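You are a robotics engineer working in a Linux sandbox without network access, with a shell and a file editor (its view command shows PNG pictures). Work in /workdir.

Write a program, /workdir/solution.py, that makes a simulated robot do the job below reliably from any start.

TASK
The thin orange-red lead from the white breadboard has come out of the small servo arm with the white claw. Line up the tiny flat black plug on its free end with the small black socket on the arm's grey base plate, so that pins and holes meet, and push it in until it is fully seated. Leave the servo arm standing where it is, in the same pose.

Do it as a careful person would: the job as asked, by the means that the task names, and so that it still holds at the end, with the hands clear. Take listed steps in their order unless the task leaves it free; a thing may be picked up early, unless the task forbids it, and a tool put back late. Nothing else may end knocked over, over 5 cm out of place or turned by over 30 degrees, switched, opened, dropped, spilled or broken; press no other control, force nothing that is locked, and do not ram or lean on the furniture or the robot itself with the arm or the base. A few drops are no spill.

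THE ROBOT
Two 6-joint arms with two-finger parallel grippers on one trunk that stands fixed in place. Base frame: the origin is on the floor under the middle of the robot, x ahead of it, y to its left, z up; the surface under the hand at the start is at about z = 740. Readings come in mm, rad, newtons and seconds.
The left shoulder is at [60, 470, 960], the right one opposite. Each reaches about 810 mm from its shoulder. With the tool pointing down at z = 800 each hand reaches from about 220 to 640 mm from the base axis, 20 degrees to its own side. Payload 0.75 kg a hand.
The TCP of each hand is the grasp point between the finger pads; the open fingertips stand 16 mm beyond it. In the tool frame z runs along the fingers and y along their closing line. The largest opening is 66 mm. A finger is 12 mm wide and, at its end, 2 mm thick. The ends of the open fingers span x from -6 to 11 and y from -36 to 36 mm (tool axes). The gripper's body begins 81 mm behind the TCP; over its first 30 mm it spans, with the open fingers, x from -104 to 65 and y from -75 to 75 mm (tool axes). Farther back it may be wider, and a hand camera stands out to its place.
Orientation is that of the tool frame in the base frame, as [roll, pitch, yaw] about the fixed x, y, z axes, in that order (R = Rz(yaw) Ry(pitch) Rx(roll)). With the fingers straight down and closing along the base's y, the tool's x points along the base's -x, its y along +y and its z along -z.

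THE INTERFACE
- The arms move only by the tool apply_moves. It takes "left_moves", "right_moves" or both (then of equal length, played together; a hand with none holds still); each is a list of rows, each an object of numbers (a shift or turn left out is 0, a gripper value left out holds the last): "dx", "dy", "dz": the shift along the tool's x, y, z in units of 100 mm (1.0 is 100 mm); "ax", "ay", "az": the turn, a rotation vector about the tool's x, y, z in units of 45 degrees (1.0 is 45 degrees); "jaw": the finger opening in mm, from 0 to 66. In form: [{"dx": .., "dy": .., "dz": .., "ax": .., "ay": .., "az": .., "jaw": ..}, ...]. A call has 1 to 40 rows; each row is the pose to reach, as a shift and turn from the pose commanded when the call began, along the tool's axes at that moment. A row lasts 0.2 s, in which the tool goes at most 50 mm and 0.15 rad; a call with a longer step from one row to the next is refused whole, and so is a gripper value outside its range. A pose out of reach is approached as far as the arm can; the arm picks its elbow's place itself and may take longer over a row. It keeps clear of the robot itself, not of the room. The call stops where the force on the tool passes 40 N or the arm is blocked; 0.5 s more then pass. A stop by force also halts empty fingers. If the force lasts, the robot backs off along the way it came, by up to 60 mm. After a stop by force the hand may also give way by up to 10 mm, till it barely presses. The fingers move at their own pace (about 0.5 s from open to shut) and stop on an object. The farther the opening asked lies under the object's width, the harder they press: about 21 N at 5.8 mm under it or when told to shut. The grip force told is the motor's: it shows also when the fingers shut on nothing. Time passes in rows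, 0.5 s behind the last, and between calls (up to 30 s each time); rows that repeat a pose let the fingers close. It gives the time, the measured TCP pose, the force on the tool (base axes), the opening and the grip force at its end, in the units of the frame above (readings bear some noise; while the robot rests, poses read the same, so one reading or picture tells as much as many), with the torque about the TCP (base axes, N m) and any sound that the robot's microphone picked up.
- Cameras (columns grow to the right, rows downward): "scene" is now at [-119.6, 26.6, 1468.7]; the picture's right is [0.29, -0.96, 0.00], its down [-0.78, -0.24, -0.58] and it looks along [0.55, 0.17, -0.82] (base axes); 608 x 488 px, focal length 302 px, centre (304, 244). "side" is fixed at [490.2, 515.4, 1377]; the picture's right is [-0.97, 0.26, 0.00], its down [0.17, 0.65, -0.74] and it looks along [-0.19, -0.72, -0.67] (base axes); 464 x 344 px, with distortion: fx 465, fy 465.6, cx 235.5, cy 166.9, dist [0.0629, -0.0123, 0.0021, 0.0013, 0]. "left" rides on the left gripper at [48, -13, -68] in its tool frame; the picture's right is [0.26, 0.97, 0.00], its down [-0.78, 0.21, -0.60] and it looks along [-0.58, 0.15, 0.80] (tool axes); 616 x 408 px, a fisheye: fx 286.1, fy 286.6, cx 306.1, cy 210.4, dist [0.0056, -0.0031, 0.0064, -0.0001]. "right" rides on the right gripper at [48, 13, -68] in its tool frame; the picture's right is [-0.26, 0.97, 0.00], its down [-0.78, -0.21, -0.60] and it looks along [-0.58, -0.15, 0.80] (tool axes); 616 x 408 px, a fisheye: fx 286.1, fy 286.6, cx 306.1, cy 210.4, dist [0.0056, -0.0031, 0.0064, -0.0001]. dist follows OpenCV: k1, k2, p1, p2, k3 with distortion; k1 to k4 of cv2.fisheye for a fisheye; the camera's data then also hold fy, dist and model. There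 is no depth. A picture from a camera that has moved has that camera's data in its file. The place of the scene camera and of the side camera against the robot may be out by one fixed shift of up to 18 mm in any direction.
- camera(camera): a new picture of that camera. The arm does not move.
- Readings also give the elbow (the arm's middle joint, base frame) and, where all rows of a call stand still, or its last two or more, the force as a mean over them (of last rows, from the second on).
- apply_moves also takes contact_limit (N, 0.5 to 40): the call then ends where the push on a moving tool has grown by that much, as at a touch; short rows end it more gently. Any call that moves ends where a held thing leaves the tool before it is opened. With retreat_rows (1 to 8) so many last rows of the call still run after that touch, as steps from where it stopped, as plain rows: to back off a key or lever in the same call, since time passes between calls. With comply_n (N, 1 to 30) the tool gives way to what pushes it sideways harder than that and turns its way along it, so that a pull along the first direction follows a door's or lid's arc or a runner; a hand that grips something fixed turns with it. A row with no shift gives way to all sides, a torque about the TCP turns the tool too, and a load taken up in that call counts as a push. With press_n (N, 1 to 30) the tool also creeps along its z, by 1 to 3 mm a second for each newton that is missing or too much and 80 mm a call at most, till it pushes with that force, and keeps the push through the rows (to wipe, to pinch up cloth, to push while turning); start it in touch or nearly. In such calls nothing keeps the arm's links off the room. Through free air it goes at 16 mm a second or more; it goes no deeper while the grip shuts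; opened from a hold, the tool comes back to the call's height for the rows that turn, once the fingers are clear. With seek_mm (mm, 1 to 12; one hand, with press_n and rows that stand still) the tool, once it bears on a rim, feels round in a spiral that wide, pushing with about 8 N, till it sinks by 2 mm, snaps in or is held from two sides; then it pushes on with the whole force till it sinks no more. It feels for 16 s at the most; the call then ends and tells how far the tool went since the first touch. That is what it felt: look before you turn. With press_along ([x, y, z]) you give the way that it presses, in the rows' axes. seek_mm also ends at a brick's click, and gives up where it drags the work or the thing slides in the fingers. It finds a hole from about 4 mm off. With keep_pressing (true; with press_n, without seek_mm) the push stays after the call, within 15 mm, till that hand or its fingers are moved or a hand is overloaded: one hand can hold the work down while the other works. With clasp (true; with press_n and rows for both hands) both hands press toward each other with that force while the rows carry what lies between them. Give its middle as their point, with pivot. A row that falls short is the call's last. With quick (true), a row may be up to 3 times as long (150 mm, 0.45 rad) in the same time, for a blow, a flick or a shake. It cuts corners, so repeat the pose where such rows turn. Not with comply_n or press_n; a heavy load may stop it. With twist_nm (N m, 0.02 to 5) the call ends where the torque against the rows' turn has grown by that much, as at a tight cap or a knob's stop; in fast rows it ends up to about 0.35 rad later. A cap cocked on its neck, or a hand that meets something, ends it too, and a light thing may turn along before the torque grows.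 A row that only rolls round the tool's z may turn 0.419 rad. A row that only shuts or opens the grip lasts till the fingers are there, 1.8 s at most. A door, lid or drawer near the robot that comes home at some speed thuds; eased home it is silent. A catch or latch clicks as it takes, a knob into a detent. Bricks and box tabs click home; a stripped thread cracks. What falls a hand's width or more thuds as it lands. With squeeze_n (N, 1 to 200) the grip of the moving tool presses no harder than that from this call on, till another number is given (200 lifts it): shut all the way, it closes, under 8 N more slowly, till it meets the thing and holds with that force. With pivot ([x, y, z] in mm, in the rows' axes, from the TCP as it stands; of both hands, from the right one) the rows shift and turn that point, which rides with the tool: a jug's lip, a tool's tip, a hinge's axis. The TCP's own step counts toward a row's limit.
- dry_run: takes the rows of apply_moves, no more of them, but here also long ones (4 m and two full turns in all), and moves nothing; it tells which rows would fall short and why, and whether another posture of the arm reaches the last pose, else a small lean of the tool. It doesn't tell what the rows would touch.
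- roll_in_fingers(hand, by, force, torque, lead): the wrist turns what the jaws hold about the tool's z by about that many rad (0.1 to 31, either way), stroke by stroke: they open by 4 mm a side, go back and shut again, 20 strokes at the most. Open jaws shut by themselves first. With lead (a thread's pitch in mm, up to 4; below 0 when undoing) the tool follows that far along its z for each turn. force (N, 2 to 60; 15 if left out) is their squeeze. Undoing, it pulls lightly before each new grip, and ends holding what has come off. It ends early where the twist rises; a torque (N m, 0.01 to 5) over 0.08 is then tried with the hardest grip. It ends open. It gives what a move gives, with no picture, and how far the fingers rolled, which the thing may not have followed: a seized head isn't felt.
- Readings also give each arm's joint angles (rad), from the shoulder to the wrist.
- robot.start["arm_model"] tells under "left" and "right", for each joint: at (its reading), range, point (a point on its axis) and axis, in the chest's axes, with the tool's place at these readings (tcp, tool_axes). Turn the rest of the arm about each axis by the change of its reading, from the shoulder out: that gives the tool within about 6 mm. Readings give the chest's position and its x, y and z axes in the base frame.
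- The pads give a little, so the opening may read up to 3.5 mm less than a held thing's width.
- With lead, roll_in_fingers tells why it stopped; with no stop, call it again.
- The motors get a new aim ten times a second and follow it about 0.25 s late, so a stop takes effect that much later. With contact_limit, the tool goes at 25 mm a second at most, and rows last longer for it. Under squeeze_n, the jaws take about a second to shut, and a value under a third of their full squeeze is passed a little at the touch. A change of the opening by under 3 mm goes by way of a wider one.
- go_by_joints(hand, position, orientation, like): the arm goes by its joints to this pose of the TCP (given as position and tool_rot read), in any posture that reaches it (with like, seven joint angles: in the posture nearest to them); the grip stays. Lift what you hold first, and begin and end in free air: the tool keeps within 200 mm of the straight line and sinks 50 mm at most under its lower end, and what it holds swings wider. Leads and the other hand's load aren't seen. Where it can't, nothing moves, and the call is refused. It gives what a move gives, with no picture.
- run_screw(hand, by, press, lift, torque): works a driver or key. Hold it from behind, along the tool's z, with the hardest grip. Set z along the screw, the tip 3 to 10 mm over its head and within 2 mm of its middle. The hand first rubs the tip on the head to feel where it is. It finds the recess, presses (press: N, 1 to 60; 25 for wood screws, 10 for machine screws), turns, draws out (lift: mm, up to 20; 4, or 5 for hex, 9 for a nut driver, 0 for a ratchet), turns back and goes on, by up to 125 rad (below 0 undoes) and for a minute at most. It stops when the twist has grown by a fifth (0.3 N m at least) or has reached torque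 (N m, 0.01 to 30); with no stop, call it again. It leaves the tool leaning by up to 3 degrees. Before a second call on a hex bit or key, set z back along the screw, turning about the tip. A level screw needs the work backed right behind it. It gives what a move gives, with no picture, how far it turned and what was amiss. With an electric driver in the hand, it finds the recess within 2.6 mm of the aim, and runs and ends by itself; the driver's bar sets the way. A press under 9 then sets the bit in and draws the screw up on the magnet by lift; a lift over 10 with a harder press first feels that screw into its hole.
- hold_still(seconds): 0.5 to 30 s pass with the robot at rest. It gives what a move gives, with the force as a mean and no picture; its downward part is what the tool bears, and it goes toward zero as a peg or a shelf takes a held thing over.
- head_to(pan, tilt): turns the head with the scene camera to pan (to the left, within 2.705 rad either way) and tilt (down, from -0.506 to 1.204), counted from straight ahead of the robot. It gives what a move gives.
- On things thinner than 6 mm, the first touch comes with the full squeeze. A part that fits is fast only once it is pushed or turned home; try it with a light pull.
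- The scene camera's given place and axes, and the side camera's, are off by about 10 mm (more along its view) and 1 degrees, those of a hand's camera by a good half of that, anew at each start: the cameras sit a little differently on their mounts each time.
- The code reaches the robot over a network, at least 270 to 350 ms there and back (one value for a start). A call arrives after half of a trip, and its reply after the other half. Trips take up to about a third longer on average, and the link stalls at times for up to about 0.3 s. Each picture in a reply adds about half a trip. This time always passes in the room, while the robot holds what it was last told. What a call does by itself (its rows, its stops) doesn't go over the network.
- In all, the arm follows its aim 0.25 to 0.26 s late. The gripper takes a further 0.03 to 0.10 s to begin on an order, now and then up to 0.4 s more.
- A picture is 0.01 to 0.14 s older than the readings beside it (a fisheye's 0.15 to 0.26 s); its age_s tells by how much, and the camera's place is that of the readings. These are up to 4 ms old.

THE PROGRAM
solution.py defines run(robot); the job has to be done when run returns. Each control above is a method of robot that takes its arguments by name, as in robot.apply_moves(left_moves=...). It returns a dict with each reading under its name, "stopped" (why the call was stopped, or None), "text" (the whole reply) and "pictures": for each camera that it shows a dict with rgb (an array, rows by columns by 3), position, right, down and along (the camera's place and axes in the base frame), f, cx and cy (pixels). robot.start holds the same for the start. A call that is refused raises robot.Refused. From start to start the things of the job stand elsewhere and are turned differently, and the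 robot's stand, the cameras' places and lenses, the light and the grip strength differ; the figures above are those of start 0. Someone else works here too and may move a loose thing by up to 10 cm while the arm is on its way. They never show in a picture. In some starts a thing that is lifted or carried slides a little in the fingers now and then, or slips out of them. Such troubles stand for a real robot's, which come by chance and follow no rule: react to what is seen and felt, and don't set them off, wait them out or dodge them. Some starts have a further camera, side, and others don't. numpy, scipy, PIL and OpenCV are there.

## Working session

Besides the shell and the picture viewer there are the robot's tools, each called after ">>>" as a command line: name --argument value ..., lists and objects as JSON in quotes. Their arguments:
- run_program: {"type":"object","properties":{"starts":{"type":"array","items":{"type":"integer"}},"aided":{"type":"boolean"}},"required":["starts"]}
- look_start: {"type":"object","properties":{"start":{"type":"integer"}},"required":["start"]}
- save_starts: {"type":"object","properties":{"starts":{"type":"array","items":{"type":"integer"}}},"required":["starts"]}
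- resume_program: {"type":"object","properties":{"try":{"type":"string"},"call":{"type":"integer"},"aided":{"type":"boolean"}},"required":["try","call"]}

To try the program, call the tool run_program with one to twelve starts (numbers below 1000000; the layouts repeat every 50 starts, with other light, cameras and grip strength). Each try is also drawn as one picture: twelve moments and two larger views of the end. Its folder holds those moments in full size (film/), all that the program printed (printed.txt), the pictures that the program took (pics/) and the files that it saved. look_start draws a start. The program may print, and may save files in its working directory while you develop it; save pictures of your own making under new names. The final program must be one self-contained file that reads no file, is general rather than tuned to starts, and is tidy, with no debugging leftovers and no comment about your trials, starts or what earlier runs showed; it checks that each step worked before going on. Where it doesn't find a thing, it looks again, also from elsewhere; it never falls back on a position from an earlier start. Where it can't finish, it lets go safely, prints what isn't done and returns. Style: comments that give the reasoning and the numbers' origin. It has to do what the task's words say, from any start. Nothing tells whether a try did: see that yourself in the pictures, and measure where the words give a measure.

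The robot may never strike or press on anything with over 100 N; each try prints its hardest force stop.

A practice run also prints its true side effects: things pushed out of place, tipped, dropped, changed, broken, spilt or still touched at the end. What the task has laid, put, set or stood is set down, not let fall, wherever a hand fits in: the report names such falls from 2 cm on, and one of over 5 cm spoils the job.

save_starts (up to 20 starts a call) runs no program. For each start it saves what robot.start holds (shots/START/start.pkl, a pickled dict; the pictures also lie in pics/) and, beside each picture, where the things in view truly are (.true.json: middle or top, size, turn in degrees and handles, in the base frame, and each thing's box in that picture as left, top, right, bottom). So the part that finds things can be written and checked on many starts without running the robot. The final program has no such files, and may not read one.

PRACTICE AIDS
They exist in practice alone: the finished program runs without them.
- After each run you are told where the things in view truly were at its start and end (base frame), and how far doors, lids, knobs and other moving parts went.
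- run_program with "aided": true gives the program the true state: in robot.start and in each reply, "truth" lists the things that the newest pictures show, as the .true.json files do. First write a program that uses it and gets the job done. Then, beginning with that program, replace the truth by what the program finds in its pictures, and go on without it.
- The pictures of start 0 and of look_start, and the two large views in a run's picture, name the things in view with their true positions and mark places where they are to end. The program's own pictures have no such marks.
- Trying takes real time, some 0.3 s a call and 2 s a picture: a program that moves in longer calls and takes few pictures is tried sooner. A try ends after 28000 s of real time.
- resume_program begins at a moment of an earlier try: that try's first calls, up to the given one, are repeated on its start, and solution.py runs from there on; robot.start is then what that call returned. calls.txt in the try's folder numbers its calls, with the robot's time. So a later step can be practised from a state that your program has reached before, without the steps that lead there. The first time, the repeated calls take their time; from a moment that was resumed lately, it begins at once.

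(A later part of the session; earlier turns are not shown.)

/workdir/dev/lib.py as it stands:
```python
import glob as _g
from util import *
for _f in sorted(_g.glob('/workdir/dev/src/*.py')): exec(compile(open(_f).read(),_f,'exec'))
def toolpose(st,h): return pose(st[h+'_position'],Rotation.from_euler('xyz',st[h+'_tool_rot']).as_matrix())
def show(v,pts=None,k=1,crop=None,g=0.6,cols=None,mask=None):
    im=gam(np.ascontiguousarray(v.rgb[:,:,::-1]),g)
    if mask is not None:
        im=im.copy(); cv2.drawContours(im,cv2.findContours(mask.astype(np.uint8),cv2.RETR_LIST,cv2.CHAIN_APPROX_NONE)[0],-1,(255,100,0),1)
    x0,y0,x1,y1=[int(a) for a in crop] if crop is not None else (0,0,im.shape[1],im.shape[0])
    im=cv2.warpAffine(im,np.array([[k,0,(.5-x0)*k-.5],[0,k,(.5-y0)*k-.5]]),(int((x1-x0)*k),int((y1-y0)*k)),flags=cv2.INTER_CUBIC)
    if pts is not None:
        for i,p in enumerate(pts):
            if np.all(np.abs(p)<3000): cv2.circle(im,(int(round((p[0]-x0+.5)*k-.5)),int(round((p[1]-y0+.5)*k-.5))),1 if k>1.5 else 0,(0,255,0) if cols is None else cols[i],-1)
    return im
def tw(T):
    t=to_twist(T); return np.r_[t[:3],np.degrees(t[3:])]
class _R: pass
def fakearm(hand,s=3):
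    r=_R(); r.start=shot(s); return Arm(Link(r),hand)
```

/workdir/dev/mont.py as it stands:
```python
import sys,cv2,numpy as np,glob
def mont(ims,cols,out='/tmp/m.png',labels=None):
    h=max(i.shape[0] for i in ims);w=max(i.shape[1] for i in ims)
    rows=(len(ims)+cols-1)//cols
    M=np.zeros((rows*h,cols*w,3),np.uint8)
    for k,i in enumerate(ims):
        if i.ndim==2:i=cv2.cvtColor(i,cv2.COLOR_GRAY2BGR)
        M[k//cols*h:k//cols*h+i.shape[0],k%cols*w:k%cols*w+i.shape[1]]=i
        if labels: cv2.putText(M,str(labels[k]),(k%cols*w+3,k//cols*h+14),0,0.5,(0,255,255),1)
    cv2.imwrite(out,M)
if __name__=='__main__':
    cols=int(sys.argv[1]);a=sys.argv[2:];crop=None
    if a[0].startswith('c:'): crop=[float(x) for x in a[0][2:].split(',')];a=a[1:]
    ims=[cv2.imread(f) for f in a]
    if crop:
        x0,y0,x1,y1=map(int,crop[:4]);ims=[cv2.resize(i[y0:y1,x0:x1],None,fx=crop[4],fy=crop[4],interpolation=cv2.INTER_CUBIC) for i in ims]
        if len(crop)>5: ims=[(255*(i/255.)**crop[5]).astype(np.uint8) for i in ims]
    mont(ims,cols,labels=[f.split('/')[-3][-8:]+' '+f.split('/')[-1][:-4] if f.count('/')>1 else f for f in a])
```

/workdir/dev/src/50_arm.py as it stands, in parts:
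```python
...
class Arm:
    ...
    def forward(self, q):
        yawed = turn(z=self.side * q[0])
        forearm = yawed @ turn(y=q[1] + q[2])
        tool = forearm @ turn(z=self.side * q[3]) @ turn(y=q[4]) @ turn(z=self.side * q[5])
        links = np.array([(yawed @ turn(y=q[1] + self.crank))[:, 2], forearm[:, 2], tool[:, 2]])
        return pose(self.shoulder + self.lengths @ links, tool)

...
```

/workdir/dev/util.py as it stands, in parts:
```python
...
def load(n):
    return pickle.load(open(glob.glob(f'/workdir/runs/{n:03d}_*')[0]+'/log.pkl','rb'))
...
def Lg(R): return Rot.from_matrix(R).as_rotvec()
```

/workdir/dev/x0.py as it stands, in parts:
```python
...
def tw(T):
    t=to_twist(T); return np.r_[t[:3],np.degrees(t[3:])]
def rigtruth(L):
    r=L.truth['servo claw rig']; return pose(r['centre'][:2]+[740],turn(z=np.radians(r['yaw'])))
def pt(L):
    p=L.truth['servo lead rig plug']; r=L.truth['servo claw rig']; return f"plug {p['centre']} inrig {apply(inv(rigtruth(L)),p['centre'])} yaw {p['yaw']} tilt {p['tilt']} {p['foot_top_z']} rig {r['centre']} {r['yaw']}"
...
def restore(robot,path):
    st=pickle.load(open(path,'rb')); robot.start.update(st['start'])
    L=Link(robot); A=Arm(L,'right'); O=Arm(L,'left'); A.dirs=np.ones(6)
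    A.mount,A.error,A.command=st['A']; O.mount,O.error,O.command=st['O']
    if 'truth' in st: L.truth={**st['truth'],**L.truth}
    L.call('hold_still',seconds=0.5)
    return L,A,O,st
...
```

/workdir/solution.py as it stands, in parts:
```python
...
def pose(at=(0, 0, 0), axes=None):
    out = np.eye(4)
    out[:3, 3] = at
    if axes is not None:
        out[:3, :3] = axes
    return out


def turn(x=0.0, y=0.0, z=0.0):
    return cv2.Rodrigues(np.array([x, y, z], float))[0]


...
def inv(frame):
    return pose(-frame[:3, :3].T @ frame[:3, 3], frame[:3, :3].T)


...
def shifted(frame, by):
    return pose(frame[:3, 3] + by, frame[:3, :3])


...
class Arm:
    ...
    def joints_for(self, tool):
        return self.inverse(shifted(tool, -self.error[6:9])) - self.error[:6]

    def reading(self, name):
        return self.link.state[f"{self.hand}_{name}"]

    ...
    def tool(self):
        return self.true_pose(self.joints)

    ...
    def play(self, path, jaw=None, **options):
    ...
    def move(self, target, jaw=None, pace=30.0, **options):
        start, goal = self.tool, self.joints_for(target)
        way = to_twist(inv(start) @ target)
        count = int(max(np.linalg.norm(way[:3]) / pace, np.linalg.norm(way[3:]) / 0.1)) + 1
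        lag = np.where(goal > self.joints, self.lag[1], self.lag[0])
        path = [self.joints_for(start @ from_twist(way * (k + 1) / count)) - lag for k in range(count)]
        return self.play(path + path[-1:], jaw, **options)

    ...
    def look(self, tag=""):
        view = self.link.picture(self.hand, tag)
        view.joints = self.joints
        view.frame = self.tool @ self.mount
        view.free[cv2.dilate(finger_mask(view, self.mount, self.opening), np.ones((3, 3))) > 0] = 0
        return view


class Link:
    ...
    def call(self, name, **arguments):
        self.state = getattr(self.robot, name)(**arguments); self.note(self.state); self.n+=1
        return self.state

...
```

```bash
cd /workdir/dev; python3 - <<'E'
from lib import *
np.set_printoptions(precision=2)
A=fakearm('right')
D=load(8)
for d in D[:59]:
    q=d[3]; T=A.forward(q); J=[]
    for j in range(6):
        T2=A.forward(q+1e-5*np.eye(6)[j]); J.append(np.r_[(T2[:3,3]-T[:3,3])/1e-2,Lg(T2[:3,:3]@T[:3,:3].T)/1e-5])
    print(np.array(J)@np.r_[d[5],d[6]],(1000*(d[2][-1]-q)).round(1))
E
```

```text
[0.23 2.28 3.14 0.05 1.64 0.01] [ -0.8 -26.6  -7.3   2.1  -1.4  -1.6]
[-0.14  2.58  4.88 -0.15  2.55  0.01] [ -0.2 -22.6  -8.9   0.1  -1.7   0.1]
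[-0.18  0.76  1.66 -0.19  1.09 -0.01] [  0.6 -20.8  -6.6  -0.4  -1.8   1.3]
[-0.07 -2.23 -4.51 -0.07 -2.4   0.04] [  1.1 -17.8  -6.9  -0.2   3.5   2.1]
[-0.51  0.51  1.77 -0.17  1.12 -0.03] [  1.2 -16.   -5.7  -0.1   2.3   3.4]
[-0.4  -1.37 -1.78 -0.12 -0.66  0.  ] [  1.4 -13.6  -5.3   0.4   3.3   3.7]
[-0.22 -1.76 -1.57 -0.05 -0.28  0.  ] [  1.9 -13.2  -7.7  -0.7   1.3   2.8]
[-0.47 -1.3  -0.73 -0.09  0.27  0.01] [  2.  -11.1  -7.3   0.    3.4   3. ]
[-0.31 -0.82  1.39 -0.1   1.69  0.02] [  1.4 -11.3  -3.   -0.8  -3.7   2.8]
[-0.23 -3.01 -3.29 -0.03 -1.11 -0.01] [ 1.1 -9.1 -7.3 -1.6  6.5  3.3]
[-0.11  1.79  5.59 -0.16  3.49  0.03] [ 1.2 -7.7 -5.6 -1.4  0.2  3.5]
[-0.2  -1.8  -0.68 -0.17  0.51 -0.06] [ 1.5 -5.9 -4.4 -0.9  1.   3.9]
[-0.13 -0.15  2.74 -0.14  2.2  -0.  ] [  1.8 -10.4  -3.4  -2.7   2.5   5.2]
[-0.42 -3.29 -3.37 -0.21 -1.03 -0.03] [ 2.1 -8.9 -4.4 -2.4  4.9  5.6]
[ 0.1  -0.84  1.13 -0.03  1.15  0.02] [ 2.1 -7.  -5.  -3.2  6.5  4.2]
[ 0.18  1.81  5.74  0.02  3.64 -0.02] [  2.5 -12.3  -3.8  -2.5  -0.8   4.5]
[-0.26  0.32  2.87 -0.09  2.23 -0.02] [  2.3 -10.3  -2.7  -2.   -0.1   4.5]
[-0.44 -2.35 -1.51 -0.13  0.09  0.01] [ 2.7 -7.4 -3.9 -2.2  4.1  5.3]
[-0.15 -1.71 -0.27 -0.15  0.51 -0.05] [ 3.6 -5.7 -5.  -3.8  7.7  7. ]
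[-0.45 -0.92  1.16 -0.1   1.08  0.03] [ 3.2 -7.6 -3.2 -2.6  4.3  6.5]
[-0.19 -3.23 -3.19 -0.04 -1.09 -0.03] [ 3.6 -5.1 -4.7 -2.1  7.2  6.9]
[-0.35  0.48  3.25 -0.18  2.16 -0.05] [ 1.9 -8.7 -2.5 -2.4  3.4  3.7]
[ 0.09 -1.66  0.43  0.03  1.13 -0.01] [ 2.1 -6.8 -2.3 -1.9  5.   6. ]
[ 0.37 -1.38  0.13  0.16  0.68 -0.  ] [ 1.7 -9.5 -2.9 -2.6  3.6  5.6]
[-0.1   0.92  2.9  -0.05  1.65  0.  ] [  0.9 -12.   -3.8  -1.8  -1.    4.1]
[0.11 0.45 2.94 0.04 2.18 0.01] [  0.5 -14.4  -4.7  -2.3  -1.6   3.6]
[-0.06  2.05  5.21 -0.02  3.09  0.01] [  0.1 -16.9  -4.5  -2.8  -3.    3.1]
[ 0.31 -0.7  -0.49  0.16  0.2  -0.03] [ -0.5 -18.4  -6.6  -0.2   1.2   1.3]
[ 0.46  1.99  3.5   0.25  1.82 -0.01] [ -0.7 -20.8  -7.   -0.7   0.3   1. ]
[0.2  2.61 5.41 0.14 2.96 0.02] [ -1.2 -23.3  -6.1  -1.2  -1.9   0.4]
[-0.07  3.01  5.32  0.01  2.77  0.  ] [ -1.  -25.7  -2.9   0.9  -5.   -0.4]
[ 0.15 -0.59 -2.22  0.1  -1.29  0.01] [ -2.  -27.8  -2.6   1.4  -2.   -1.9]
[0.33 1.05 1.12 0.17 0.39 0.05] [ -2.3 -30.1  -3.    0.9  -3.2  -2.3]
[-0.08  3.32  4.96 -0.07  2.46  0.01] [ -1.6 -31.   -2.2  -0.9  -2.6  -1.3]
[0.17 2.28 1.91 0.06 0.56 0.02] [ -2.  -32.9  -2.1  -1.2  -3.6  -1.8]
[ 0.15  1.45  0.77  0.12 -0.01  0.04] [ -2.4 -36.    6.3  -1.3 -10.8  -2.6]
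[0.36 3.15 3.37 0.16 1.16 0.02] [ -2.8 -36.7   3.5  -1.4  -9.1  -3.2]
[-0.06  0.27 -2.88  0.04 -2.48  0.02] [ -2.9 -40.5   6.1   1.7  -5.2  -2.7]
[ 0.5   2.11  0.99  0.2  -0.38  0.05] [ -3.1 -41.7   4.5   1.2  -6.2  -3. ]
[ 1.02 -0.07 -4.17  0.28 -3.24  0.01] [ -1.4 -43.9   4.   -3.4  -5.6   0.1]
[ 0.19 -0.53 -5.08  0.21 -3.69  0.05] [ -2.7 -46.3  -1.    0.8  -0.7  -1.9]
[ 0.5   2.55 -0.25  0.32 -1.53  0.07] [ -2.9 -47.1  -3.4   0.6   0.6  -2.4]
[-0.07  2.07 -0.72  0.06 -1.37  0.05] [ -3.3 -47.9  -5.4  -0.2  -2.3  -2.7]
[ 0.03  3.6   1.19  0.03 -0.84  0.02] [ -2.6 -49.8  -5.7  -1.9   1.3  -0.7]
[ 0.75 -0.43 -5.63  0.33 -4.16  0.05] [ -3.2 -47.9  -5.1  -1.6  -1.   -0.7]
[0.81 4.08 3.1  0.31 0.48 0.02] [ -2.  -48.6  -6.2  -2.1  -3.1   0.4]
[ 0.17  2.1  -1.11  0.13 -1.71  0.05] [ -1.3 -50.   -7.   -2.3  -2.6   2.9]
[ 0.67  3.48  0.94  0.25 -0.89 -0.  ] [ -1.  -50.9  -8.6  -2.4  -2.1   3. ]
[ 0.15  1.78 -2.12  0.14 -2.47  0.02] [ -0.4 -49.6  -7.6   1.2  -3.7   4. ]
[ 0.62  0.39 -4.62  0.12 -3.66 -0.04] [ -0.8 -48.9  -8.   -1.    0.5   5.2]
[ 0.26  1.54 -2.27  0.06 -2.49  0.01] [ -0.6 -48.3  -8.9  -1.1  -1.    5.1]
[ 0.11  4.09  2.59  0.02  0.2  -0.05] [ -0.3 -48.8 -11.4  -3.3   0.6   1.9]
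[ 0.01  2.22 -0.96  0.08 -1.47  0.03] [ -0.5 -51.9  -8.9   1.7  -2.6   0.6]
[ 0.07  2.23 -1.27 -0.06 -1.73 -0.01] [ -1.5 -51.6 -10.8  -1.2  -0.3  -1.6]
[ 0.75  4.02  1.62  0.17 -0.52 -0.03] [ -1.7 -53.3 -10.4  -1.4  -0.8  -0. ]
[ 0.24  0.47 -4.25  0.2  -3.37  0.06] [ -2.5 -46.9 -10.8   0.8   3.2  -1.9]
[-0.37  2.08 -1.11  0.02 -1.79  0.07] [ -2.1 -47.4 -11.3  -1.5   2.7  -0.8]
[ 0.28  2.67 -0.66  0.04 -1.63 -0.01] [ -0.4 -48.2 -12.5  -2.    1.9   2.8]
[ 0.33  4.42  2.72  0.04  0.04 -0.04] [ -0.7 -50.8 -10.9  -2.5  -1.    2.4]
```

```bash
cd /workdir/dev; cat > x4.py <<'E'
def run(robot):
    L,A,O,st=restore(robot,'/workdir/runs/005_start3/state.pkl'); D=[]
    def go(tag,path):
        if path is None: L.call('hold_still',seconds=0.5)
        else: A.play(path)
        D.append((tag,A.command,A.joints,np.delete(A.reading('joint angles'),2),L.state['t'],A.reading('ft_force'),A.reading('wrist_torque'),L.state.get('right_mean force')))
    try:
        A.move(shifted(A.tool,[-60,20,70]))
        for k in range(8): go('hold',None)
        for k in range(8): go('zero',[A.command])
        for j,s in ((0,.001),(1,.004),(2,.002),(4,.002)):
            for k in range(16): go(f'j{j}',[A.command+s*np.eye(6)[j]])
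            for k in range(3): go('hold',None)
    finally: pickle.dump(D,open('log.pkl','wb'))
E
cat src/*.py x0.py x4.py > ../solution.py
```

```text
(no output)
```

>>> resume_program --try "005_start3" --call 27 --aided true

```text
start 3: the program ran to its end; ended at 146 s after 94 calls; force stops 0; side effects: none; picture: runs/009_start3/film.png
truly, at the start (base frame, mm): servo lead rig plug middle [422.0, -70.0, 746.0], turned 41.0 degrees; servo claw rig middle [468.0, -194.0, 765.0], turned 42.0 degrees; claw turntable middle [470.0, -197.0, 815.0], turned to -0.0 degrees (shut -75.0, open 75.0); claw boom middle [509.0, -170.0, 826.0], turned to -0.0 degrees (shut -25.0, open 50.0); claw wrist middle [547.0, -132.0, 815.0], turned to 0.0 degrees (shut -75.0, open 75.0); claw thumb middle [559.0, -87.0, 828.0], turned to 17.5 degrees (shut 0.0, open 35.0); claw finger middle [585.0, -117.0, 828.0], turned to 17.5 degrees (shut 0.0, open 35.0); servo lead middle [543.0, 103.0, 766.0]; pan knob middle [524.0, 219.0, 769.0], turned to 0.0 degrees (shut -150.0, open 150.0); roll knob middle [544.0, 194.0, 769.0], turned to -0.0 degrees (shut -150.0, open 150.0); tilt knob middle [563.0, 169.0, 769.0], turned to -50.0 degrees (shut -150.0, open 150.0); claw knob middle [583.0, 144.0, 769.0], turned to 0.0 degrees (shut -150.0, open 150.0); knob board middle [572.0, 187.0, 760.0], turned -52.0 degrees
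truly, at the end (base frame, mm): servo lead rig plug middle [422.0, -70.0, 746.0], turned 41.0 degrees; servo claw rig middle [468.0, -194.0, 765.0], turned 42.0 degrees; claw turntable middle [470.0, -197.0, 815.0], turned to -0.0 degrees (shut -75.0, open 75.0); claw boom middle [509.0, -170.0, 826.0], turned to -0.0 degrees (shut -25.0, open 50.0); claw wrist middle [547.0, -132.0, 815.0], turned to 0.0 degrees (shut -75.0, open 75.0); claw thumb middle [559.0, -87.0, 828.0], turned to 17.5 degrees (shut 0.0, open 35.0); claw finger middle [585.0, -117.0, 828.0], turned to 17.5 degrees (shut 0.0, open 35.0); servo lead middle [543.0, 103.0, 766.0]; claw knob middle [583.0, 144.0, 769.0], turned to 0.0 degrees (shut -150.0, open 150.0); tilt knob middle [563.0, 169.0, 769.0], turned to -50.0 degrees (shut -150.0, open 150.0); knob board middle [572.0, 187.0, 760.0], turned -52.0 degrees; crocodile clip middle [600.0, 262.0, 800.0], turned -142.0 degrees; roll wire middle [603.0, 266.0, 793.0]; pan wire middle [605.0, 265.0, 794.0]; claw wire middle [616.0, 244.0, 798.0]; tilt wire middle [649.0, 230.0, 801.0]
truly, parts that move: claw turntable turns from -75 (shut) to 75 (open) degrees: -0 at the start, -0 to -0 on the way, -0 at the end; claw boom turns from -25 (shut) to 50 (open) degrees: -0 at the start, -0 to -0 on the way, -0 at the end; claw wrist turns from -75 (shut) to 75 (open) degrees: 0 at the start, 0 to 0 on the way, 0 at the end; claw thumb turns from 0 (shut) to 35 (open) degrees: 17.5 at the start, 17.5 to 17.5 on the way, 17.5 at the end; claw finger turns from 0 (shut) to 35 (open) degrees: 17.5 at the start, 17.5 to 17.5 on the way, 17.5 at the end; pan knob turns from -150 (shut) to 150 (open) degrees: 0 at the start, 0 to 0 on the way, 0 at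 the end; roll knob turns from -150 (shut) to 150 (open) degrees: -0 at the start, -0 to -0 on the way, -0 at the end; tilt knob turns from -150 (shut) to 150 (open) degrees: -50 at the start, -50 to -50 on the way, -50 at the end
```

```bash
cd /workdir/dev; python3 - <<'E'
from lib import *
np.set_printoptions(precision=1)
A=fakearm('right')
D=load(9)
p0=A.forward(D[0][2]);q0=D[0][3]
for d in D:
    t=A.forward(d[2]); print(d[0],d[4],np.round(1000*(d[3]-q0)).astype(int),t[:3,3]-p0[:3,3],np.round(1000*Lg(t[:3,:3]@p0[:3,:3].T)).astype(int),np.round(d[5]).astype(int),d[7] and np.round(d[7]).astype(int))
print(1000*(q0-D[0][1]))
E
```

```text
hold 46.4 [0 0 0 0 0 0] [0. 0. 0.] [0 0 0] [13 18 -5] [14 19 -5]
hold 47.7 [ 0 -2  2  0  0  0] [-0.1 -0.6  0.2] [-1  1  0] [13 17 -6] [13 18 -5]
hold 49.1 [ 0 -2  2  0  0  0] [-0.3 -0.7  0.4] [-1  1  0] [12 16 -5] [12 16 -5]
hold 50.4 [ 0 -4  4  0  2  0] [-0.5 -0.8  0.6] [-1  1  0] [11 15 -5] [11 15 -5]
hold 51.7 [ 0 -4  4  0  2  0] [-0.6 -0.8  1.1] [-1  1  2] [11 14 -6] [11 14 -5]
hold 53.1 [ 0 -5  4  0  2  0] [-0.7 -0.9  1.3] [-1  1  2] [10 12 -6] [10 13 -5]
hold 54.4 [ 0 -5  6  0  2  0] [-0.8 -0.9  1.6] [-1  1  2] [10 12 -5] [ 9 12 -5]
hold 55.7 [ 0 -7  6  0  2  0] [-1.  -0.8  1.7] [-1  1  2] [ 9 11 -5] [ 9 12 -5]
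zero 56.7 [ 0 -7  6  0  2  0] [-1.1 -0.9  1.9] [-1  1  2] [ 9 11 -4] [ 8 11 -5]
zero 57.7 [ 0 -7  6  0  2  0] [-1.1 -0.9  2.1] [-1  1  2] [ 8 10 -4] [ 8 11 -5]
zero 58.7 [ 0 -7  6  0  2  0] [-1.2 -1.1  2.4] [0 0 2] [ 7 10 -5] [ 7 10 -4]
zero 59.8 [ 0 -9  6 -2  4  0] [-1.3 -1.1  2.6] [0 0 2] [ 6 10 -5] [ 7 10 -5]
zero 60.8 [ 0 -9  6 -2  4  0] [-1.3 -1.1  2.9] [0 0 2] [ 7  8 -4] [ 7  9 -5]
zero 61.8 [ 0 -9  7 -2  4  0] [-1.2 -1.   2.9] [0 0 2] [ 7  9 -4] [ 7  9 -4]
zero 62.8 [  0 -11   7  -2   4   0] [-1.3 -1.   3.1] [0 0 2] [ 6  9 -4] [ 6  8 -4]
zero 63.8 [  0 -11   7  -2   4   0] [-1.3 -1.   3.3] [0 0 2] [ 7  8 -4] [ 6  8 -4]
j0 64.8 [  0 -11   7  -2   4   2] [-1.2 -0.9  3.5] [0 0 1] [ 3  4 -3] None
j0 65.8 [  2 -11   7  -2   4   3] [-1.5 -0.6  3.7] [ 1 -1  1] [ 6  6 -4] None
j0 66.9 [  2 -12   7  -2   4   3] [-1.6 -0.5  4. ] [ 1 -1  1] [ 4  7 -3] None
j0 67.9 [  4 -12   7  -2   4   5] [-2.1 -0.2  4.3] [ 1 -1  1] [ 6  7 -4] None
j0 69.0 [  4 -12   7  -2   4   7] [-2.6  0.   4.5] [ 1 -1 -1] [ 7  8 -2] None
j0 70.0 [  7 -12   7  -2   4   8] [-3.3  1.1  4.5] [ 1 -1 -1] [ 9 12 -2] None
j0 71.0 [  7 -12   7  -2   4   8] [-3.4  1.   4.5] [ 1 -1 -1] [11 15 -1] None
j0 72.0 [  7 -14   9  -2   4   8] [-3.6  1.   4.5] [ 1 -1 -1] [10 14 -1] None
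j0 73.0 [  7 -14  13   0  -3   5] [-4.2  1.4  3.9] [ 6 -1  2] [13 17 -1] None
j0 74.0 [  7 -14  13   2  -5   5] [-4.4  1.4  3.9] [ 6 -1  4] [12 17 -2] None
j0 75.0 [  7 -14  16   2  -5   5] [-5.   0.9  3.3] [ 6 -1  4] [13 18 -2] None
j0 76.1 [  9 -16  16   2  -7   5] [-5.2  0.7  3.1] [4 0 4] [13 16 -1] None
j0 77.1 [ 11 -16  18   2  -5   3] [-6.   0.9  3.2] [6 0 6] [ 2  2 -5] None
j0 78.1 [ 13 -16  16   2  -5   3] [-7.1  2.1  3.7] [ 4  0 10] [-2 -4 -5] None
j0 79.2 [ 13 -16  16   2  -5   3] [-7.1  2.2  4. ] [ 4  0 10] [ 1  0 -5] None
j0 80.2 [ 14 -16  16   2  -3   3] [-7.9  2.7  4.2] [ 5  1 11] [ 4  4 -3] None
hold 81.5 [ 16 -18  16   2  -3   3] [-8.   2.8  4.5] [ 6 -1 11] [ 0  0 -4] [ 3  3 -3]
hold 82.8 [ 16 -18  16   2  -3   3] [-8.   3.2  4.8] [ 6 -1 11] [ 0  0 -4] [ 1  0 -4]
hold 84.2 [ 16 -18  14   2  -3   3] [-8.1  3.4  5.1] [ 7 -1 13] [ 0  0 -4] [ 1  0 -4]
j1 85.2 [ 16 -18  16   2  -3   3] [-8.2  3.3  5. ] [ 7 -1 13] [11 16  0] None
j1 86.2 [ 16 -18  16  -2  -3   5] [-7.9  2.9  5. ] [ 4 -4 11] [-5 -8 -3] None
j1 87.3 [ 16 -18  16  -2  -3   7] [-8.   3.1  5.1] [ 4 -4 11] [6 8 2] None
j1 88.3 [ 16 -18  16  -2  -1   7] [-8.4  2.4  4.8] [ 2 -2 11] [ -9 -14  -2] None
j1 89.4 [ 16 -18  16  -2   0   7] [-8.4  2.5  5. ] [ 1 -1 11] [0 0 1] None
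j1 90.4 [ 16 -18  16  -2  -1   7] [-8.4  2.7  4.9] [ 3 -3 11] [ -8 -14   1] None
j1 91.4 [ 16 -18  16  -2  -1   7] [-8.2  2.8  4.9] [ 3 -3 11] [-2 -2  4] None
j1 92.4 [ 16 -14  16   0  -1   5] [-8.6  2.8  3.2] [ 1  1 13] [-11 -15   1] None
j1 93.4 [16 -9 14  0 -1  5] [-8.7  2.1  0.8] [-3  3 13] [ -8 -11   3] None
j1 94.5 [16 -7 14 -2 -1  7] [-8.4  1.8 -0.6] [-5  2 11] [-6 -9  4] None
j1 95.5 [16  2 11  0  0  7] [-8.8  2.  -4.1] [-11   8  11] [-13 -18   0] None
j1 96.5 [16  3  9  0  0  7] [-8.8  2.1 -4.2] [-11   8  11] [-4 -5  4] None
j1 97.5 [16  3  9  2  0  7] [-9.4  2.3 -4.8] [-10  10   9] [-3 -4  4] None
j1 98.7 [16 12  9  2  2  2] [-9.9  1.3 -8.7] [-16  15  16] [-2 -4  3] None
j1 99.8 [16 14  9  2  0  3] [-10.2   0.9 -10.2] [-18  16  13] [-2 -2  4] None
j1 100.8 [16 16 11  2 -1  3] [-10.    1.3 -10.7] [-18  15  13] [3 3 6] None
hold 102.0 [16 16 13  2 -5  3] [-10.1   1.1 -11.6] [-18  16  13] [3 4 5] [3 4 6]
hold 103.3 [16 16 14  2 -5  3] [-10.3   0.9 -12.1] [-18  16  13] [2 2 6] [2 3 6]
hold 104.7 [16 16 14  2 -5  3] [-10.4   0.8 -12.6] [-20  17  13] [1 2 5] [1 2 5]
j2 105.7 [16 19 16  2 -1  3] [-11.3  -0.5 -14.7] [-25  21  13] [ -8 -13   2] None
j2 106.7 [16 21 16  2  0  3] [-11.7  -0.9 -15.4] [-28  24  13] [ -8 -12   2] None
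j2 107.7 [16 23 14  2  0  3] [-11.7  -0.9 -15.5] [-28  24  13] [-2 -2  3] None
j2 108.7 [16 23 16  2  0  3] [-11.8  -0.9 -15.7] [-30  26  13] [2 3 4] None
j2 109.7 [16 23 20  2 -1  3] [-12.3  -2.1 -17.2] [-33  26  13] [5 7 4] None
j2 110.8 [16 23 21  0 -1  3] [-12.1  -2.5 -17.5] [-35  25  14] [-1 -3  3] None
j2 111.8 [16 23 25 -2 -3  5] [-12.8  -3.3 -18.9] [-37  26  13] [5 7 4] None
j2 112.8 [16 23 30 -2 -7  5] [-13.5  -3.8 -20.3] [-38  27  13] [5 7 4] None
j2 113.8 [16 23 30  2 -7  3] [-13.8  -3.7 -20.5] [-37  28  13] [2 4 3] None
j2 114.9 [16 24 34  2 -7  3] [-14.1  -4.5 -21.4] [-39  30  13] [4 7 4] None
j2 115.9 [16 24 37  2 -8  3] [-14.9  -5.8 -22.8] [-42  33  13] [5 7 3] None
j2 117.0 [16 24 39 -2 -8  7] [-14.7  -6.3 -23.2] [-44  30  13] [-4 -9  2] None
j2 118.0 [18 24 39 -2 -8  7] [-14.9  -6.1 -23.3] [-45  31  11] [-3 -3  4] None
j2 119.0 [18 24 39  0 -8  7] [-15.4  -6.1 -23.3] [-44  32  11] [-1 -1  3] None
j2 120.1 [18 24 41  2 -8  7] [-15.8  -6.2 -23.7] [-45  34  11] [5 5 4] None
j2 121.2 [18 24 42  2 -8  7] [-16.2  -7.  -24.6] [-47  36  11] [5 6 3] None
hold 122.5 [18 26 46  2 -8  7] [-16.8  -7.8 -25.5] [-49  38  11] [4 6 2] [5 7 3]
hold 123.8 [18 26 46  2 -8  7] [-16.9  -8.  -25.9] [-50  39  11] [4 6 3] [4 6 3]
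hold 125.1 [18 26 48  2 -8  7] [-17.1  -8.1 -26.1] [-51  38  11] [3 4 3] [3 5 3]
j4 126.1 [18 26 48  2 -8  7] [-17.2  -8.2 -26.3] [-52  38  11] [3 4 3] None
j4 127.2 [18 26 48 -2 -8  8] [-17.1  -8.5 -26.5] [-54  37  11] [-2 -4  1] None
j4 128.2 [18 26 48 -2 -7  8] [-17.2  -8.5 -26.5] [-54  37  11] [-3 -4  0] None
j4 129.2 [18 26 48  0 -1  8] [-18.2  -9.7 -26.9] [-59  43   9] [-5 -8  1] None
j4 130.2 [18 26 48  0 -1  8] [-18.2  -9.6 -26.9] [-59  43   9] [-4 -7  1] None
j4 131.3 [18 26 48  0  0  8] [-18.2  -9.6 -26.9] [-59  43   9] [-4 -7  1] None
j4 132.4 [18 26 48  2  0  8] [-18.3  -9.7 -27. ] [-60  43  10] [5 7 2] None
j4 133.4 [18 26 48  2  9  2] [-19.4 -11.1 -26.8] [-66  50  16] [-6 -7  0] None
j4 134.4 [18 28 48  2  9  0] [-19.5 -11.1 -26.8] [-66  50  16] [-6 -8  0] None
j4 135.4 [18 28 48  0 14  0] [-19.9 -12.  -26.9] [-73  52  18] [-6 -8  0] None
j4 136.4 [18 28 48  0 14  0] [-19.9 -12.  -26.9] [-73  52  18] [2 4 1] None
j4 137.4 [18 28 48  0 16  0] [-19.9 -12.1 -27. ] [-73  52  18] [-4 -5  0] None
j4 138.4 [18 28 48  0 16  0] [-19.9 -12.1 -27. ] [-73  52  18] [-4 -4  0] None
j4 139.5 [18 28 48  0 16  0] [-20.  -12.3 -27.2] [-73  52  18] [6 9 1] None
j4 140.6 [18 28 55  0 16  0] [-21.  -14.4 -29. ] [-80  56  18] [1 4 0] None
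j4 141.7 [18 28 55  0 16  0] [-21.  -14.5 -29. ] [-80  56  18] [2 3 0] None
hold 143.0 [18 28 55  0 16  0] [-21.  -14.6 -29.1] [-80  56  18] [1 1 0] [2 3 0]
hold 144.3 [18 28 55  0 16  0] [-21.1 -14.7 -29.1] [-81  57  18] [2 2 1] [1 2 0]
hold 145.6 [18 28 55  0 18  0] [-21.5 -15.  -29. ] [-82  58  18] [-4 -6 -1] [-2 -3  0]
[ -2.4  53.8 -10.7  -0.6   3.1  -5.8]
```

```bash
cd /workdir/dev; cat >> x0.py <<'E'
MID=np.array([0,.029,.005,0,.0,0]); HALF=np.array([.002,.021,.005,.002,.004,.003]); E0=np.array([.001,.002,.002,.002,.003,.003])
def servo(A,T,n=1,jaw=None,gain=0.4):
    if not hasattr(A,'bias'): A.bias=np.zeros(6)
    goal=A.joints_for(T)
    for k in range(n):
        A.play([goal-MID+A.bias+HALF*np.clip((goal-A.joints)/E0,-1,1)],jaw)
        A.bias=np.clip(A.bias+gain*(goal-A.joints),-.012,.012)
def reporter(L,A,rig,H):
    def rep(tag,pic=False):
        s=L.state; extra=[l for l in s['text'].split('\n') if not l.startswith(('left','right','chest','head','t:'))]
        if pic: A.look(tag)
        print(tag,tw(inv(rig)@A.tool@H).round(1),(inv(rig)[:3,:3]@A.reading('ft_force')).round(),A.opening,s['stopped'] or '',extra or '',pt(L) if pic else '')
    return rep
E
cat > x3.py <<'E'
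def run(robot):
    L,A,O,st=restore(robot,'/workdir/runs/006_start3/state.pkl'); H=st['H']; rig=rigtruth(L); rep=reporter(L,A,rig,H)
    try:
        for z in (38,35,32,30,28,27,26,25,24,23,22,21):
            servo(A,rig@pose([-53,21,z])@inv(H)); rep(z,z==21)
        for z in (20,19,18,16,14,12):
            servo(A,rig@pose([-53,21,z])@inv(H),gain=0); rep(z,z==12)
        A.play([A.command]*10,press_n=12,seek_mm=5); rep('seek',1)
    finally: pickle.dump(L.log,open('log.pkl','wb'))
E
cat src/*.py x0.py x3.py > ../solution.py
```

```text
(no output)
```

>>> resume_program --try "006_start3" --call 38 --aided true

```text
start 3: the program ran to its end; ended at 91 s after 23 calls; force stops 0; side effects: rig plug is still touched; servo lead is still touched; picture: runs/010_start3/film.png
truly, at the start (base frame, mm): servo lead rig plug middle [422.0, -70.0, 746.0], turned 41.0 degrees; servo claw rig middle [468.0, -194.0, 765.0], turned 42.0 degrees; claw turntable middle [470.0, -197.0, 815.0], turned to -0.0 degrees (shut -75.0, open 75.0); claw boom middle [509.0, -170.0, 826.0], turned to -0.0 degrees (shut -25.0, open 50.0); claw wrist middle [547.0, -132.0, 815.0], turned to 0.0 degrees (shut -75.0, open 75.0); claw thumb middle [559.0, -87.0, 828.0], turned to 17.5 degrees (shut 0.0, open 35.0); claw finger middle [585.0, -117.0, 828.0], turned to 17.5 degrees (shut 0.0, open 35.0); servo lead middle [543.0, 103.0, 766.0]; pan knob middle [524.0, 219.0, 769.0], turned to 0.0 degrees (shut -150.0, open 150.0); roll knob middle [544.0, 194.0, 769.0], turned to -0.0 degrees (shut -150.0, open 150.0); tilt knob middle [563.0, 169.0, 769.0], turned to -50.0 degrees (shut -150.0, open 150.0); claw knob middle [583.0, 144.0, 769.0], turned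 to 0.0 degrees (shut -150.0, open 150.0); knob board middle [572.0, 187.0, 760.0], turned -52.0 degrees
truly, at the end (base frame, mm): servo lead rig plug middle [417.0, -212.0, 761.0], turned 39.0 degrees; servo claw rig middle [468.0, -194.0, 765.0], turned 42.0 degrees; claw turntable middle [470.0, -197.0, 815.0], turned to 0.0 degrees (shut -75.0, open 75.0); claw boom middle [509.0, -170.0, 826.0], turned to -0.2 degrees (shut -25.0, open 50.0); claw wrist middle [547.0, -132.0, 815.0], turned to 0.1 degrees (shut -75.0, open 75.0); claw thumb middle [559.0, -87.0, 828.0], turned to 17.5 degrees (shut 0.0, open 35.0); claw finger middle [585.0, -117.0, 828.0], turned to 17.5 degrees (shut 0.0, open 35.0); servo lead middle [533.0, -21.0, 774.0]; knob board middle [527.0, 165.0, 760.0], turned -78.0 degrees; crocodile clip middle [584.0, 219.0, 802.0], turned -166.0 degrees; roll wire middle [589.0, 222.0, 795.0]; pan wire middle [591.0, 221.0, 794.0]; claw wire middle [591.0, 198.0, 799.0]; green test lead middle [762.0, -170.0, 763.0]; tilt wire middle [615.0, 170.0, 799.0]; test cube middle [700.0, -435.0, 748.0], turned -78.0 degrees
truly, parts that move: claw turntable turns from -75 (shut) to 75 (open) degrees: -0 at the start, -0 to -0 on the way, 0 at the end; claw boom turns from -25 (shut) to 50 (open) degrees: -0 at the start, -0.2 to -0 on the way, -0.2 at the end; claw wrist turns from -75 (shut) to 75 (open) degrees: 0 at the start, 0 to 0.1 on the way, 0.1 at the end; claw thumb turns from 0 (shut) to 35 (open) degrees: 17.5 at the start, 17.5 to 17.5 on the way, 17.5 at the end; claw finger turns from 0 (shut) to 35 (open) degrees: 17.5 at the start, 17.5 to 17.5 on the way, 17.5 at the end; pan knob turns from -150 (shut) to 150 (open) degrees: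 0 at the start, 0 to 0 on the way, 0 at the end; roll knob turns from -150 (shut) to 150 (open) degrees: -0 at the start, -0 to -0 on the way, -0 at the end; tilt knob turns from -150 (shut) to 150 (open) degrees: -50 at the start, -50 to -50 on the way, -50 at the end
38 [-51.6  21.4  40.2  -0.2  -0.3   0.1] [19. -2. -6.] 11.5   
35 [-53.5  21.   36.5   0.1  -0.1   0.1] [-3.  1.  4.] 11.5   
32 [-53.5  21.   31.3   0.1   0.    0. ] [-11.   1.   4.] 11.5   
30 [-51.7  20.8  31.5  -0.   -0.4   0. ] [-2. -0.  4.] 11.5   
28 [-53.6  20.9  27.5   0.    0.1   0. ] [-12.   1.   4.] 11.5   
27 [-52.8  20.8  27.5   0.1  -0.    0. ] [-4. -0.  2.] 11.5   
26 [-51.6  20.8  27.4  -0.   -0.3   0. ] [ 4. -1.  5.] 11.5   
25 [-53.   21.2  24.9   0.1  -0.1   0. ] [ 4. -1.  5.] 11.5   
24 [-53.7  21.1  21.7   0.    0.3   0. ] [-16.   2.   3.] 11.5   
23 [-53.1  20.7  22.8  -0.    0.1   0. ] [11. -1. -8.] 11.5   
22 [-52.2  20.8  23.7  -0.   -0.1   0. ] [ 3. -1.  1.] 11.5   
21 [-52.4  20.8  21.   -0.   -0.4   0. ] [-3.  0.  5.] 11.5   plug [416.0, -213.0, 762.0] inrig [-51.36  20.68  22.  ] yaw 39.0 tilt 7 [756.0, 768.0] rig [468.0, -194.0, 765.0] 42.0
20 [-52.9  20.9  20.8  -0.   -0.1   0. ] [-15.   2.   5.] 11.5   
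19 [-52.8  20.9  20.6  -0.   -0.    0. ] [-16.   1.   7.] 11.5   
18 [-52.3  20.9  20.5  -0.   -0.1   0. ] [-2.  1. 10.] 11.5   
16 [-51.6  21.   20.3  -0.   -0.3   0. ] [ 1.  0. 12.] 11.5   
14 [-50.4  20.8  20.2  -0.1  -0.7   0. ] [ 4. -1. 15.] 11.5   
12 [-49.7  20.6  20.1  -0.1  -0.9   0. ] [ 0. -1. 16.] 11.5   plug [418.0, -211.0, 761.0] inrig [-48.53  20.82  21.  ] yaw 39.0 tilt 8 [755.0, 767.0] rig [468.0, -194.0, 765.0] 42.0
seek [-50.8  20.5  19.   -0.9  -0.7  -0.8] [ 9. -2.  4.] 11.5 stopped in row 10 (right hand): it sank and bears again, or is held from two sides; the commanded pose is now the measured one ['the right tool went since the first touch: [-1.0, -0.9, -1.3]', 'heard: snap', 'stopped in row 10 (right hand): it sank and bears again, or is held from two sides; the commanded pose is now the measured one'] plug [417.0, -212.0, 761.0] inrig [-49.94  20.75  21.  ] yaw 39.0 tilt 0 [755.0, 767.0] rig [468.0, -194.0, 765.0] 42.0
```

```bash
cd /workdir/dev; tail -3 ../runs/010_start3/calls.txt; cat > x3.py <<'E'
def run(robot):
    L,A,O,st=restore(robot,'/workdir/runs/006_start3/state.pkl'); H=st['H']; rig=rigtruth(L); rep=reporter(L,A,rig,H)
    A.command=A.joints
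    try:
        rep('start',1); T=A.tool
        servo(A,T,2,jaw=20); rep('open',1)
        A.move(shifted(T,[0,0,15]),pace=4); rep('up',1)
        A.move(shifted(T,rig[:3,:3]@[-15,0,15]),pace=4); rep('up',1)
        A.move(shifted(T,rig[:3,:3]@[-30,-10,10])@pose(axes=turn(y=-0.5)),pace=4,jaw=40); rep('up',1)
    finally: pickle.dump(L.log,open('log.pkl','wb'))
E
cat src/*.py x0.py x3.py > ../solution.py
```

```text
59 78.5 s camera
60 90.6 s apply_moves
61 91.0 s camera
```

>>> resume_program --try "010_start3" --call 60 --aided true

```text
start 3: the program ran to its end; ended at 102 s after 11 calls; force stops 0; side effects: servo lead is still touched; picture: runs/011_start3/film.png
truly, at the start (base frame, mm): servo lead rig plug middle [422.0, -70.0, 746.0], turned 41.0 degrees; servo claw rig middle [468.0, -194.0, 765.0], turned 42.0 degrees; claw turntable middle [470.0, -197.0, 815.0], turned to -0.0 degrees (shut -75.0, open 75.0); claw boom middle [509.0, -170.0, 826.0], turned to -0.0 degrees (shut -25.0, open 50.0); claw wrist middle [547.0, -132.0, 815.0], turned to 0.0 degrees (shut -75.0, open 75.0); claw thumb middle [559.0, -87.0, 828.0], turned to 17.5 degrees (shut 0.0, open 35.0); claw finger middle [585.0, -117.0, 828.0], turned to 17.5 degrees (shut 0.0, open 35.0); servo lead middle [543.0, 103.0, 766.0]; pan knob middle [524.0, 219.0, 769.0], turned to 0.0 degrees (shut -150.0, open 150.0); roll knob middle [544.0, 194.0, 769.0], turned to -0.0 degrees (shut -150.0, open 150.0); tilt knob middle [563.0, 169.0, 769.0], turned to -50.0 degrees (shut -150.0, open 150.0); claw knob middle [583.0, 144.0, 769.0], turned to 0.0 degrees (shut -150.0, open 150.0); knob board middle [572.0, 187.0, 760.0], turned -52.0 degrees
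truly, at the end (base frame, mm): servo lead rig plug middle [415.0, -213.0, 762.0], turned 40.0 degrees; servo claw rig middle [468.0, -194.0, 765.0], turned 42.0 degrees; claw turntable middle [470.0, -197.0, 815.0], turned to 0.0 degrees (shut -75.0, open 75.0); claw boom middle [509.0, -170.0, 826.0], turned to -0.2 degrees (shut -25.0, open 50.0); claw wrist middle [547.0, -132.0, 814.0], turned to 0.1 degrees (shut -75.0, open 75.0); claw thumb middle [559.0, -87.0, 828.0], turned to 17.5 degrees (shut 0.0, open 35.0); claw finger middle [585.0, -117.0, 828.0], turned to 17.5 degrees (shut 0.0, open 35.0); servo lead middle [533.0, -22.0, 775.0]; knob board middle [527.0, 165.0, 760.0], turned -78.0 degrees; crocodile clip middle [584.0, 219.0, 802.0], turned -166.0 degrees; roll wire middle [589.0, 222.0, 795.0]; pan wire middle [591.0, 221.0, 794.0]; claw wire middle [591.0, 198.0, 799.0]; test cube middle [700.0, -435.0, 748.0], turned -78.0 degrees; tilt wire middle [615.0, 170.0, 799.0]; green test lead middle [762.0, -170.0, 763.0]
truly, parts that move: claw turntable turns from -75 (shut) to 75 (open) degrees: -0 at the start, -0 to -0 on the way, 0 at the end; claw boom turns from -25 (shut) to 50 (open) degrees: -0 at the start, -0.2 to -0 on the way, -0.2 at the end; claw wrist turns from -75 (shut) to 75 (open) degrees: 0 at the start, 0 to 0.1 on the way, 0.1 at the end; claw thumb turns from 0 (shut) to 35 (open) degrees: 17.5 at the start, 17.5 to 17.5 on the way, 17.5 at the end; claw finger turns from 0 (shut) to 35 (open) degrees: 17.5 at the start, 17.5 to 17.5 on the way, 17.5 at the end; pan knob turns from -150 (shut) to 150 (open) degrees: 0 at the start, 0 to 0 on the way, 0 at the end; roll knob turns from -150 (shut) to 150 (open) degrees: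 -0 at the start, -0 to -0 on the way, -0 at the end; tilt knob turns from -150 (shut) to 150 (open) degrees: -50 at the start, -50 to -50 on the way, -50 at the end
start [-52.5  19.8  18.8  -0.2  -1.8  -0.3] [0. 1. 3.] 11.5   plug [416.0, -214.0, 761.0] inrig [-52.03  19.93  21.  ] yaw 40.0 tilt 5 [755.0, 768.0] rig [468.0, -194.0, 765.0] 42.0
open [-50.3  19.4  19.   -0.3  -2.3  -0.2] [13. -2. -5.] 20.5   plug [415.0, -213.0, 762.0] inrig [-52.1   21.34  22.  ] yaw 40.0 tilt 0 [756.0, 768.0] rig [468.0, -194.0, 765.0] 42.0
up [-48.2  18.9  42.9  -0.6  -3.1  -0.3] [ -1.  -0. -11.] 20.5   plug [415.0, -213.0, 762.0] inrig [-52.1   21.34  22.  ] yaw 40.0 tilt 0 [756.0, 768.0] rig [468.0, -194.0, 765.0] 42.0
up [-61.2  18.9  43.6  -0.2  -3.5  -0.4] [18. -2. -6.] 20.5   plug [415.0, -213.0, 762.0] inrig [-52.1   21.34  22.  ] yaw 40.0 tilt 0 [756.0, 768.0] rig [468.0, -194.0, 765.0] 42.0
up [-67.9   7.   40.1  -2.1 -29.9  -0.6] [ 15.  -2. -11.] 40.5   plug [415.0, -213.0, 762.0] inrig [-52.1   21.34  22.  ] yaw 40.0 tilt 0 [756.0, 768.0] rig [468.0, -194.0, 765.0] 42.0
```

```bash
cd /workdir; python3 dev/mont.py 2 c:150,60,450,280,3,0.6 $(ls runs/011_start3/pics/*right.png | tail -5)
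```

```text
(no output)
```

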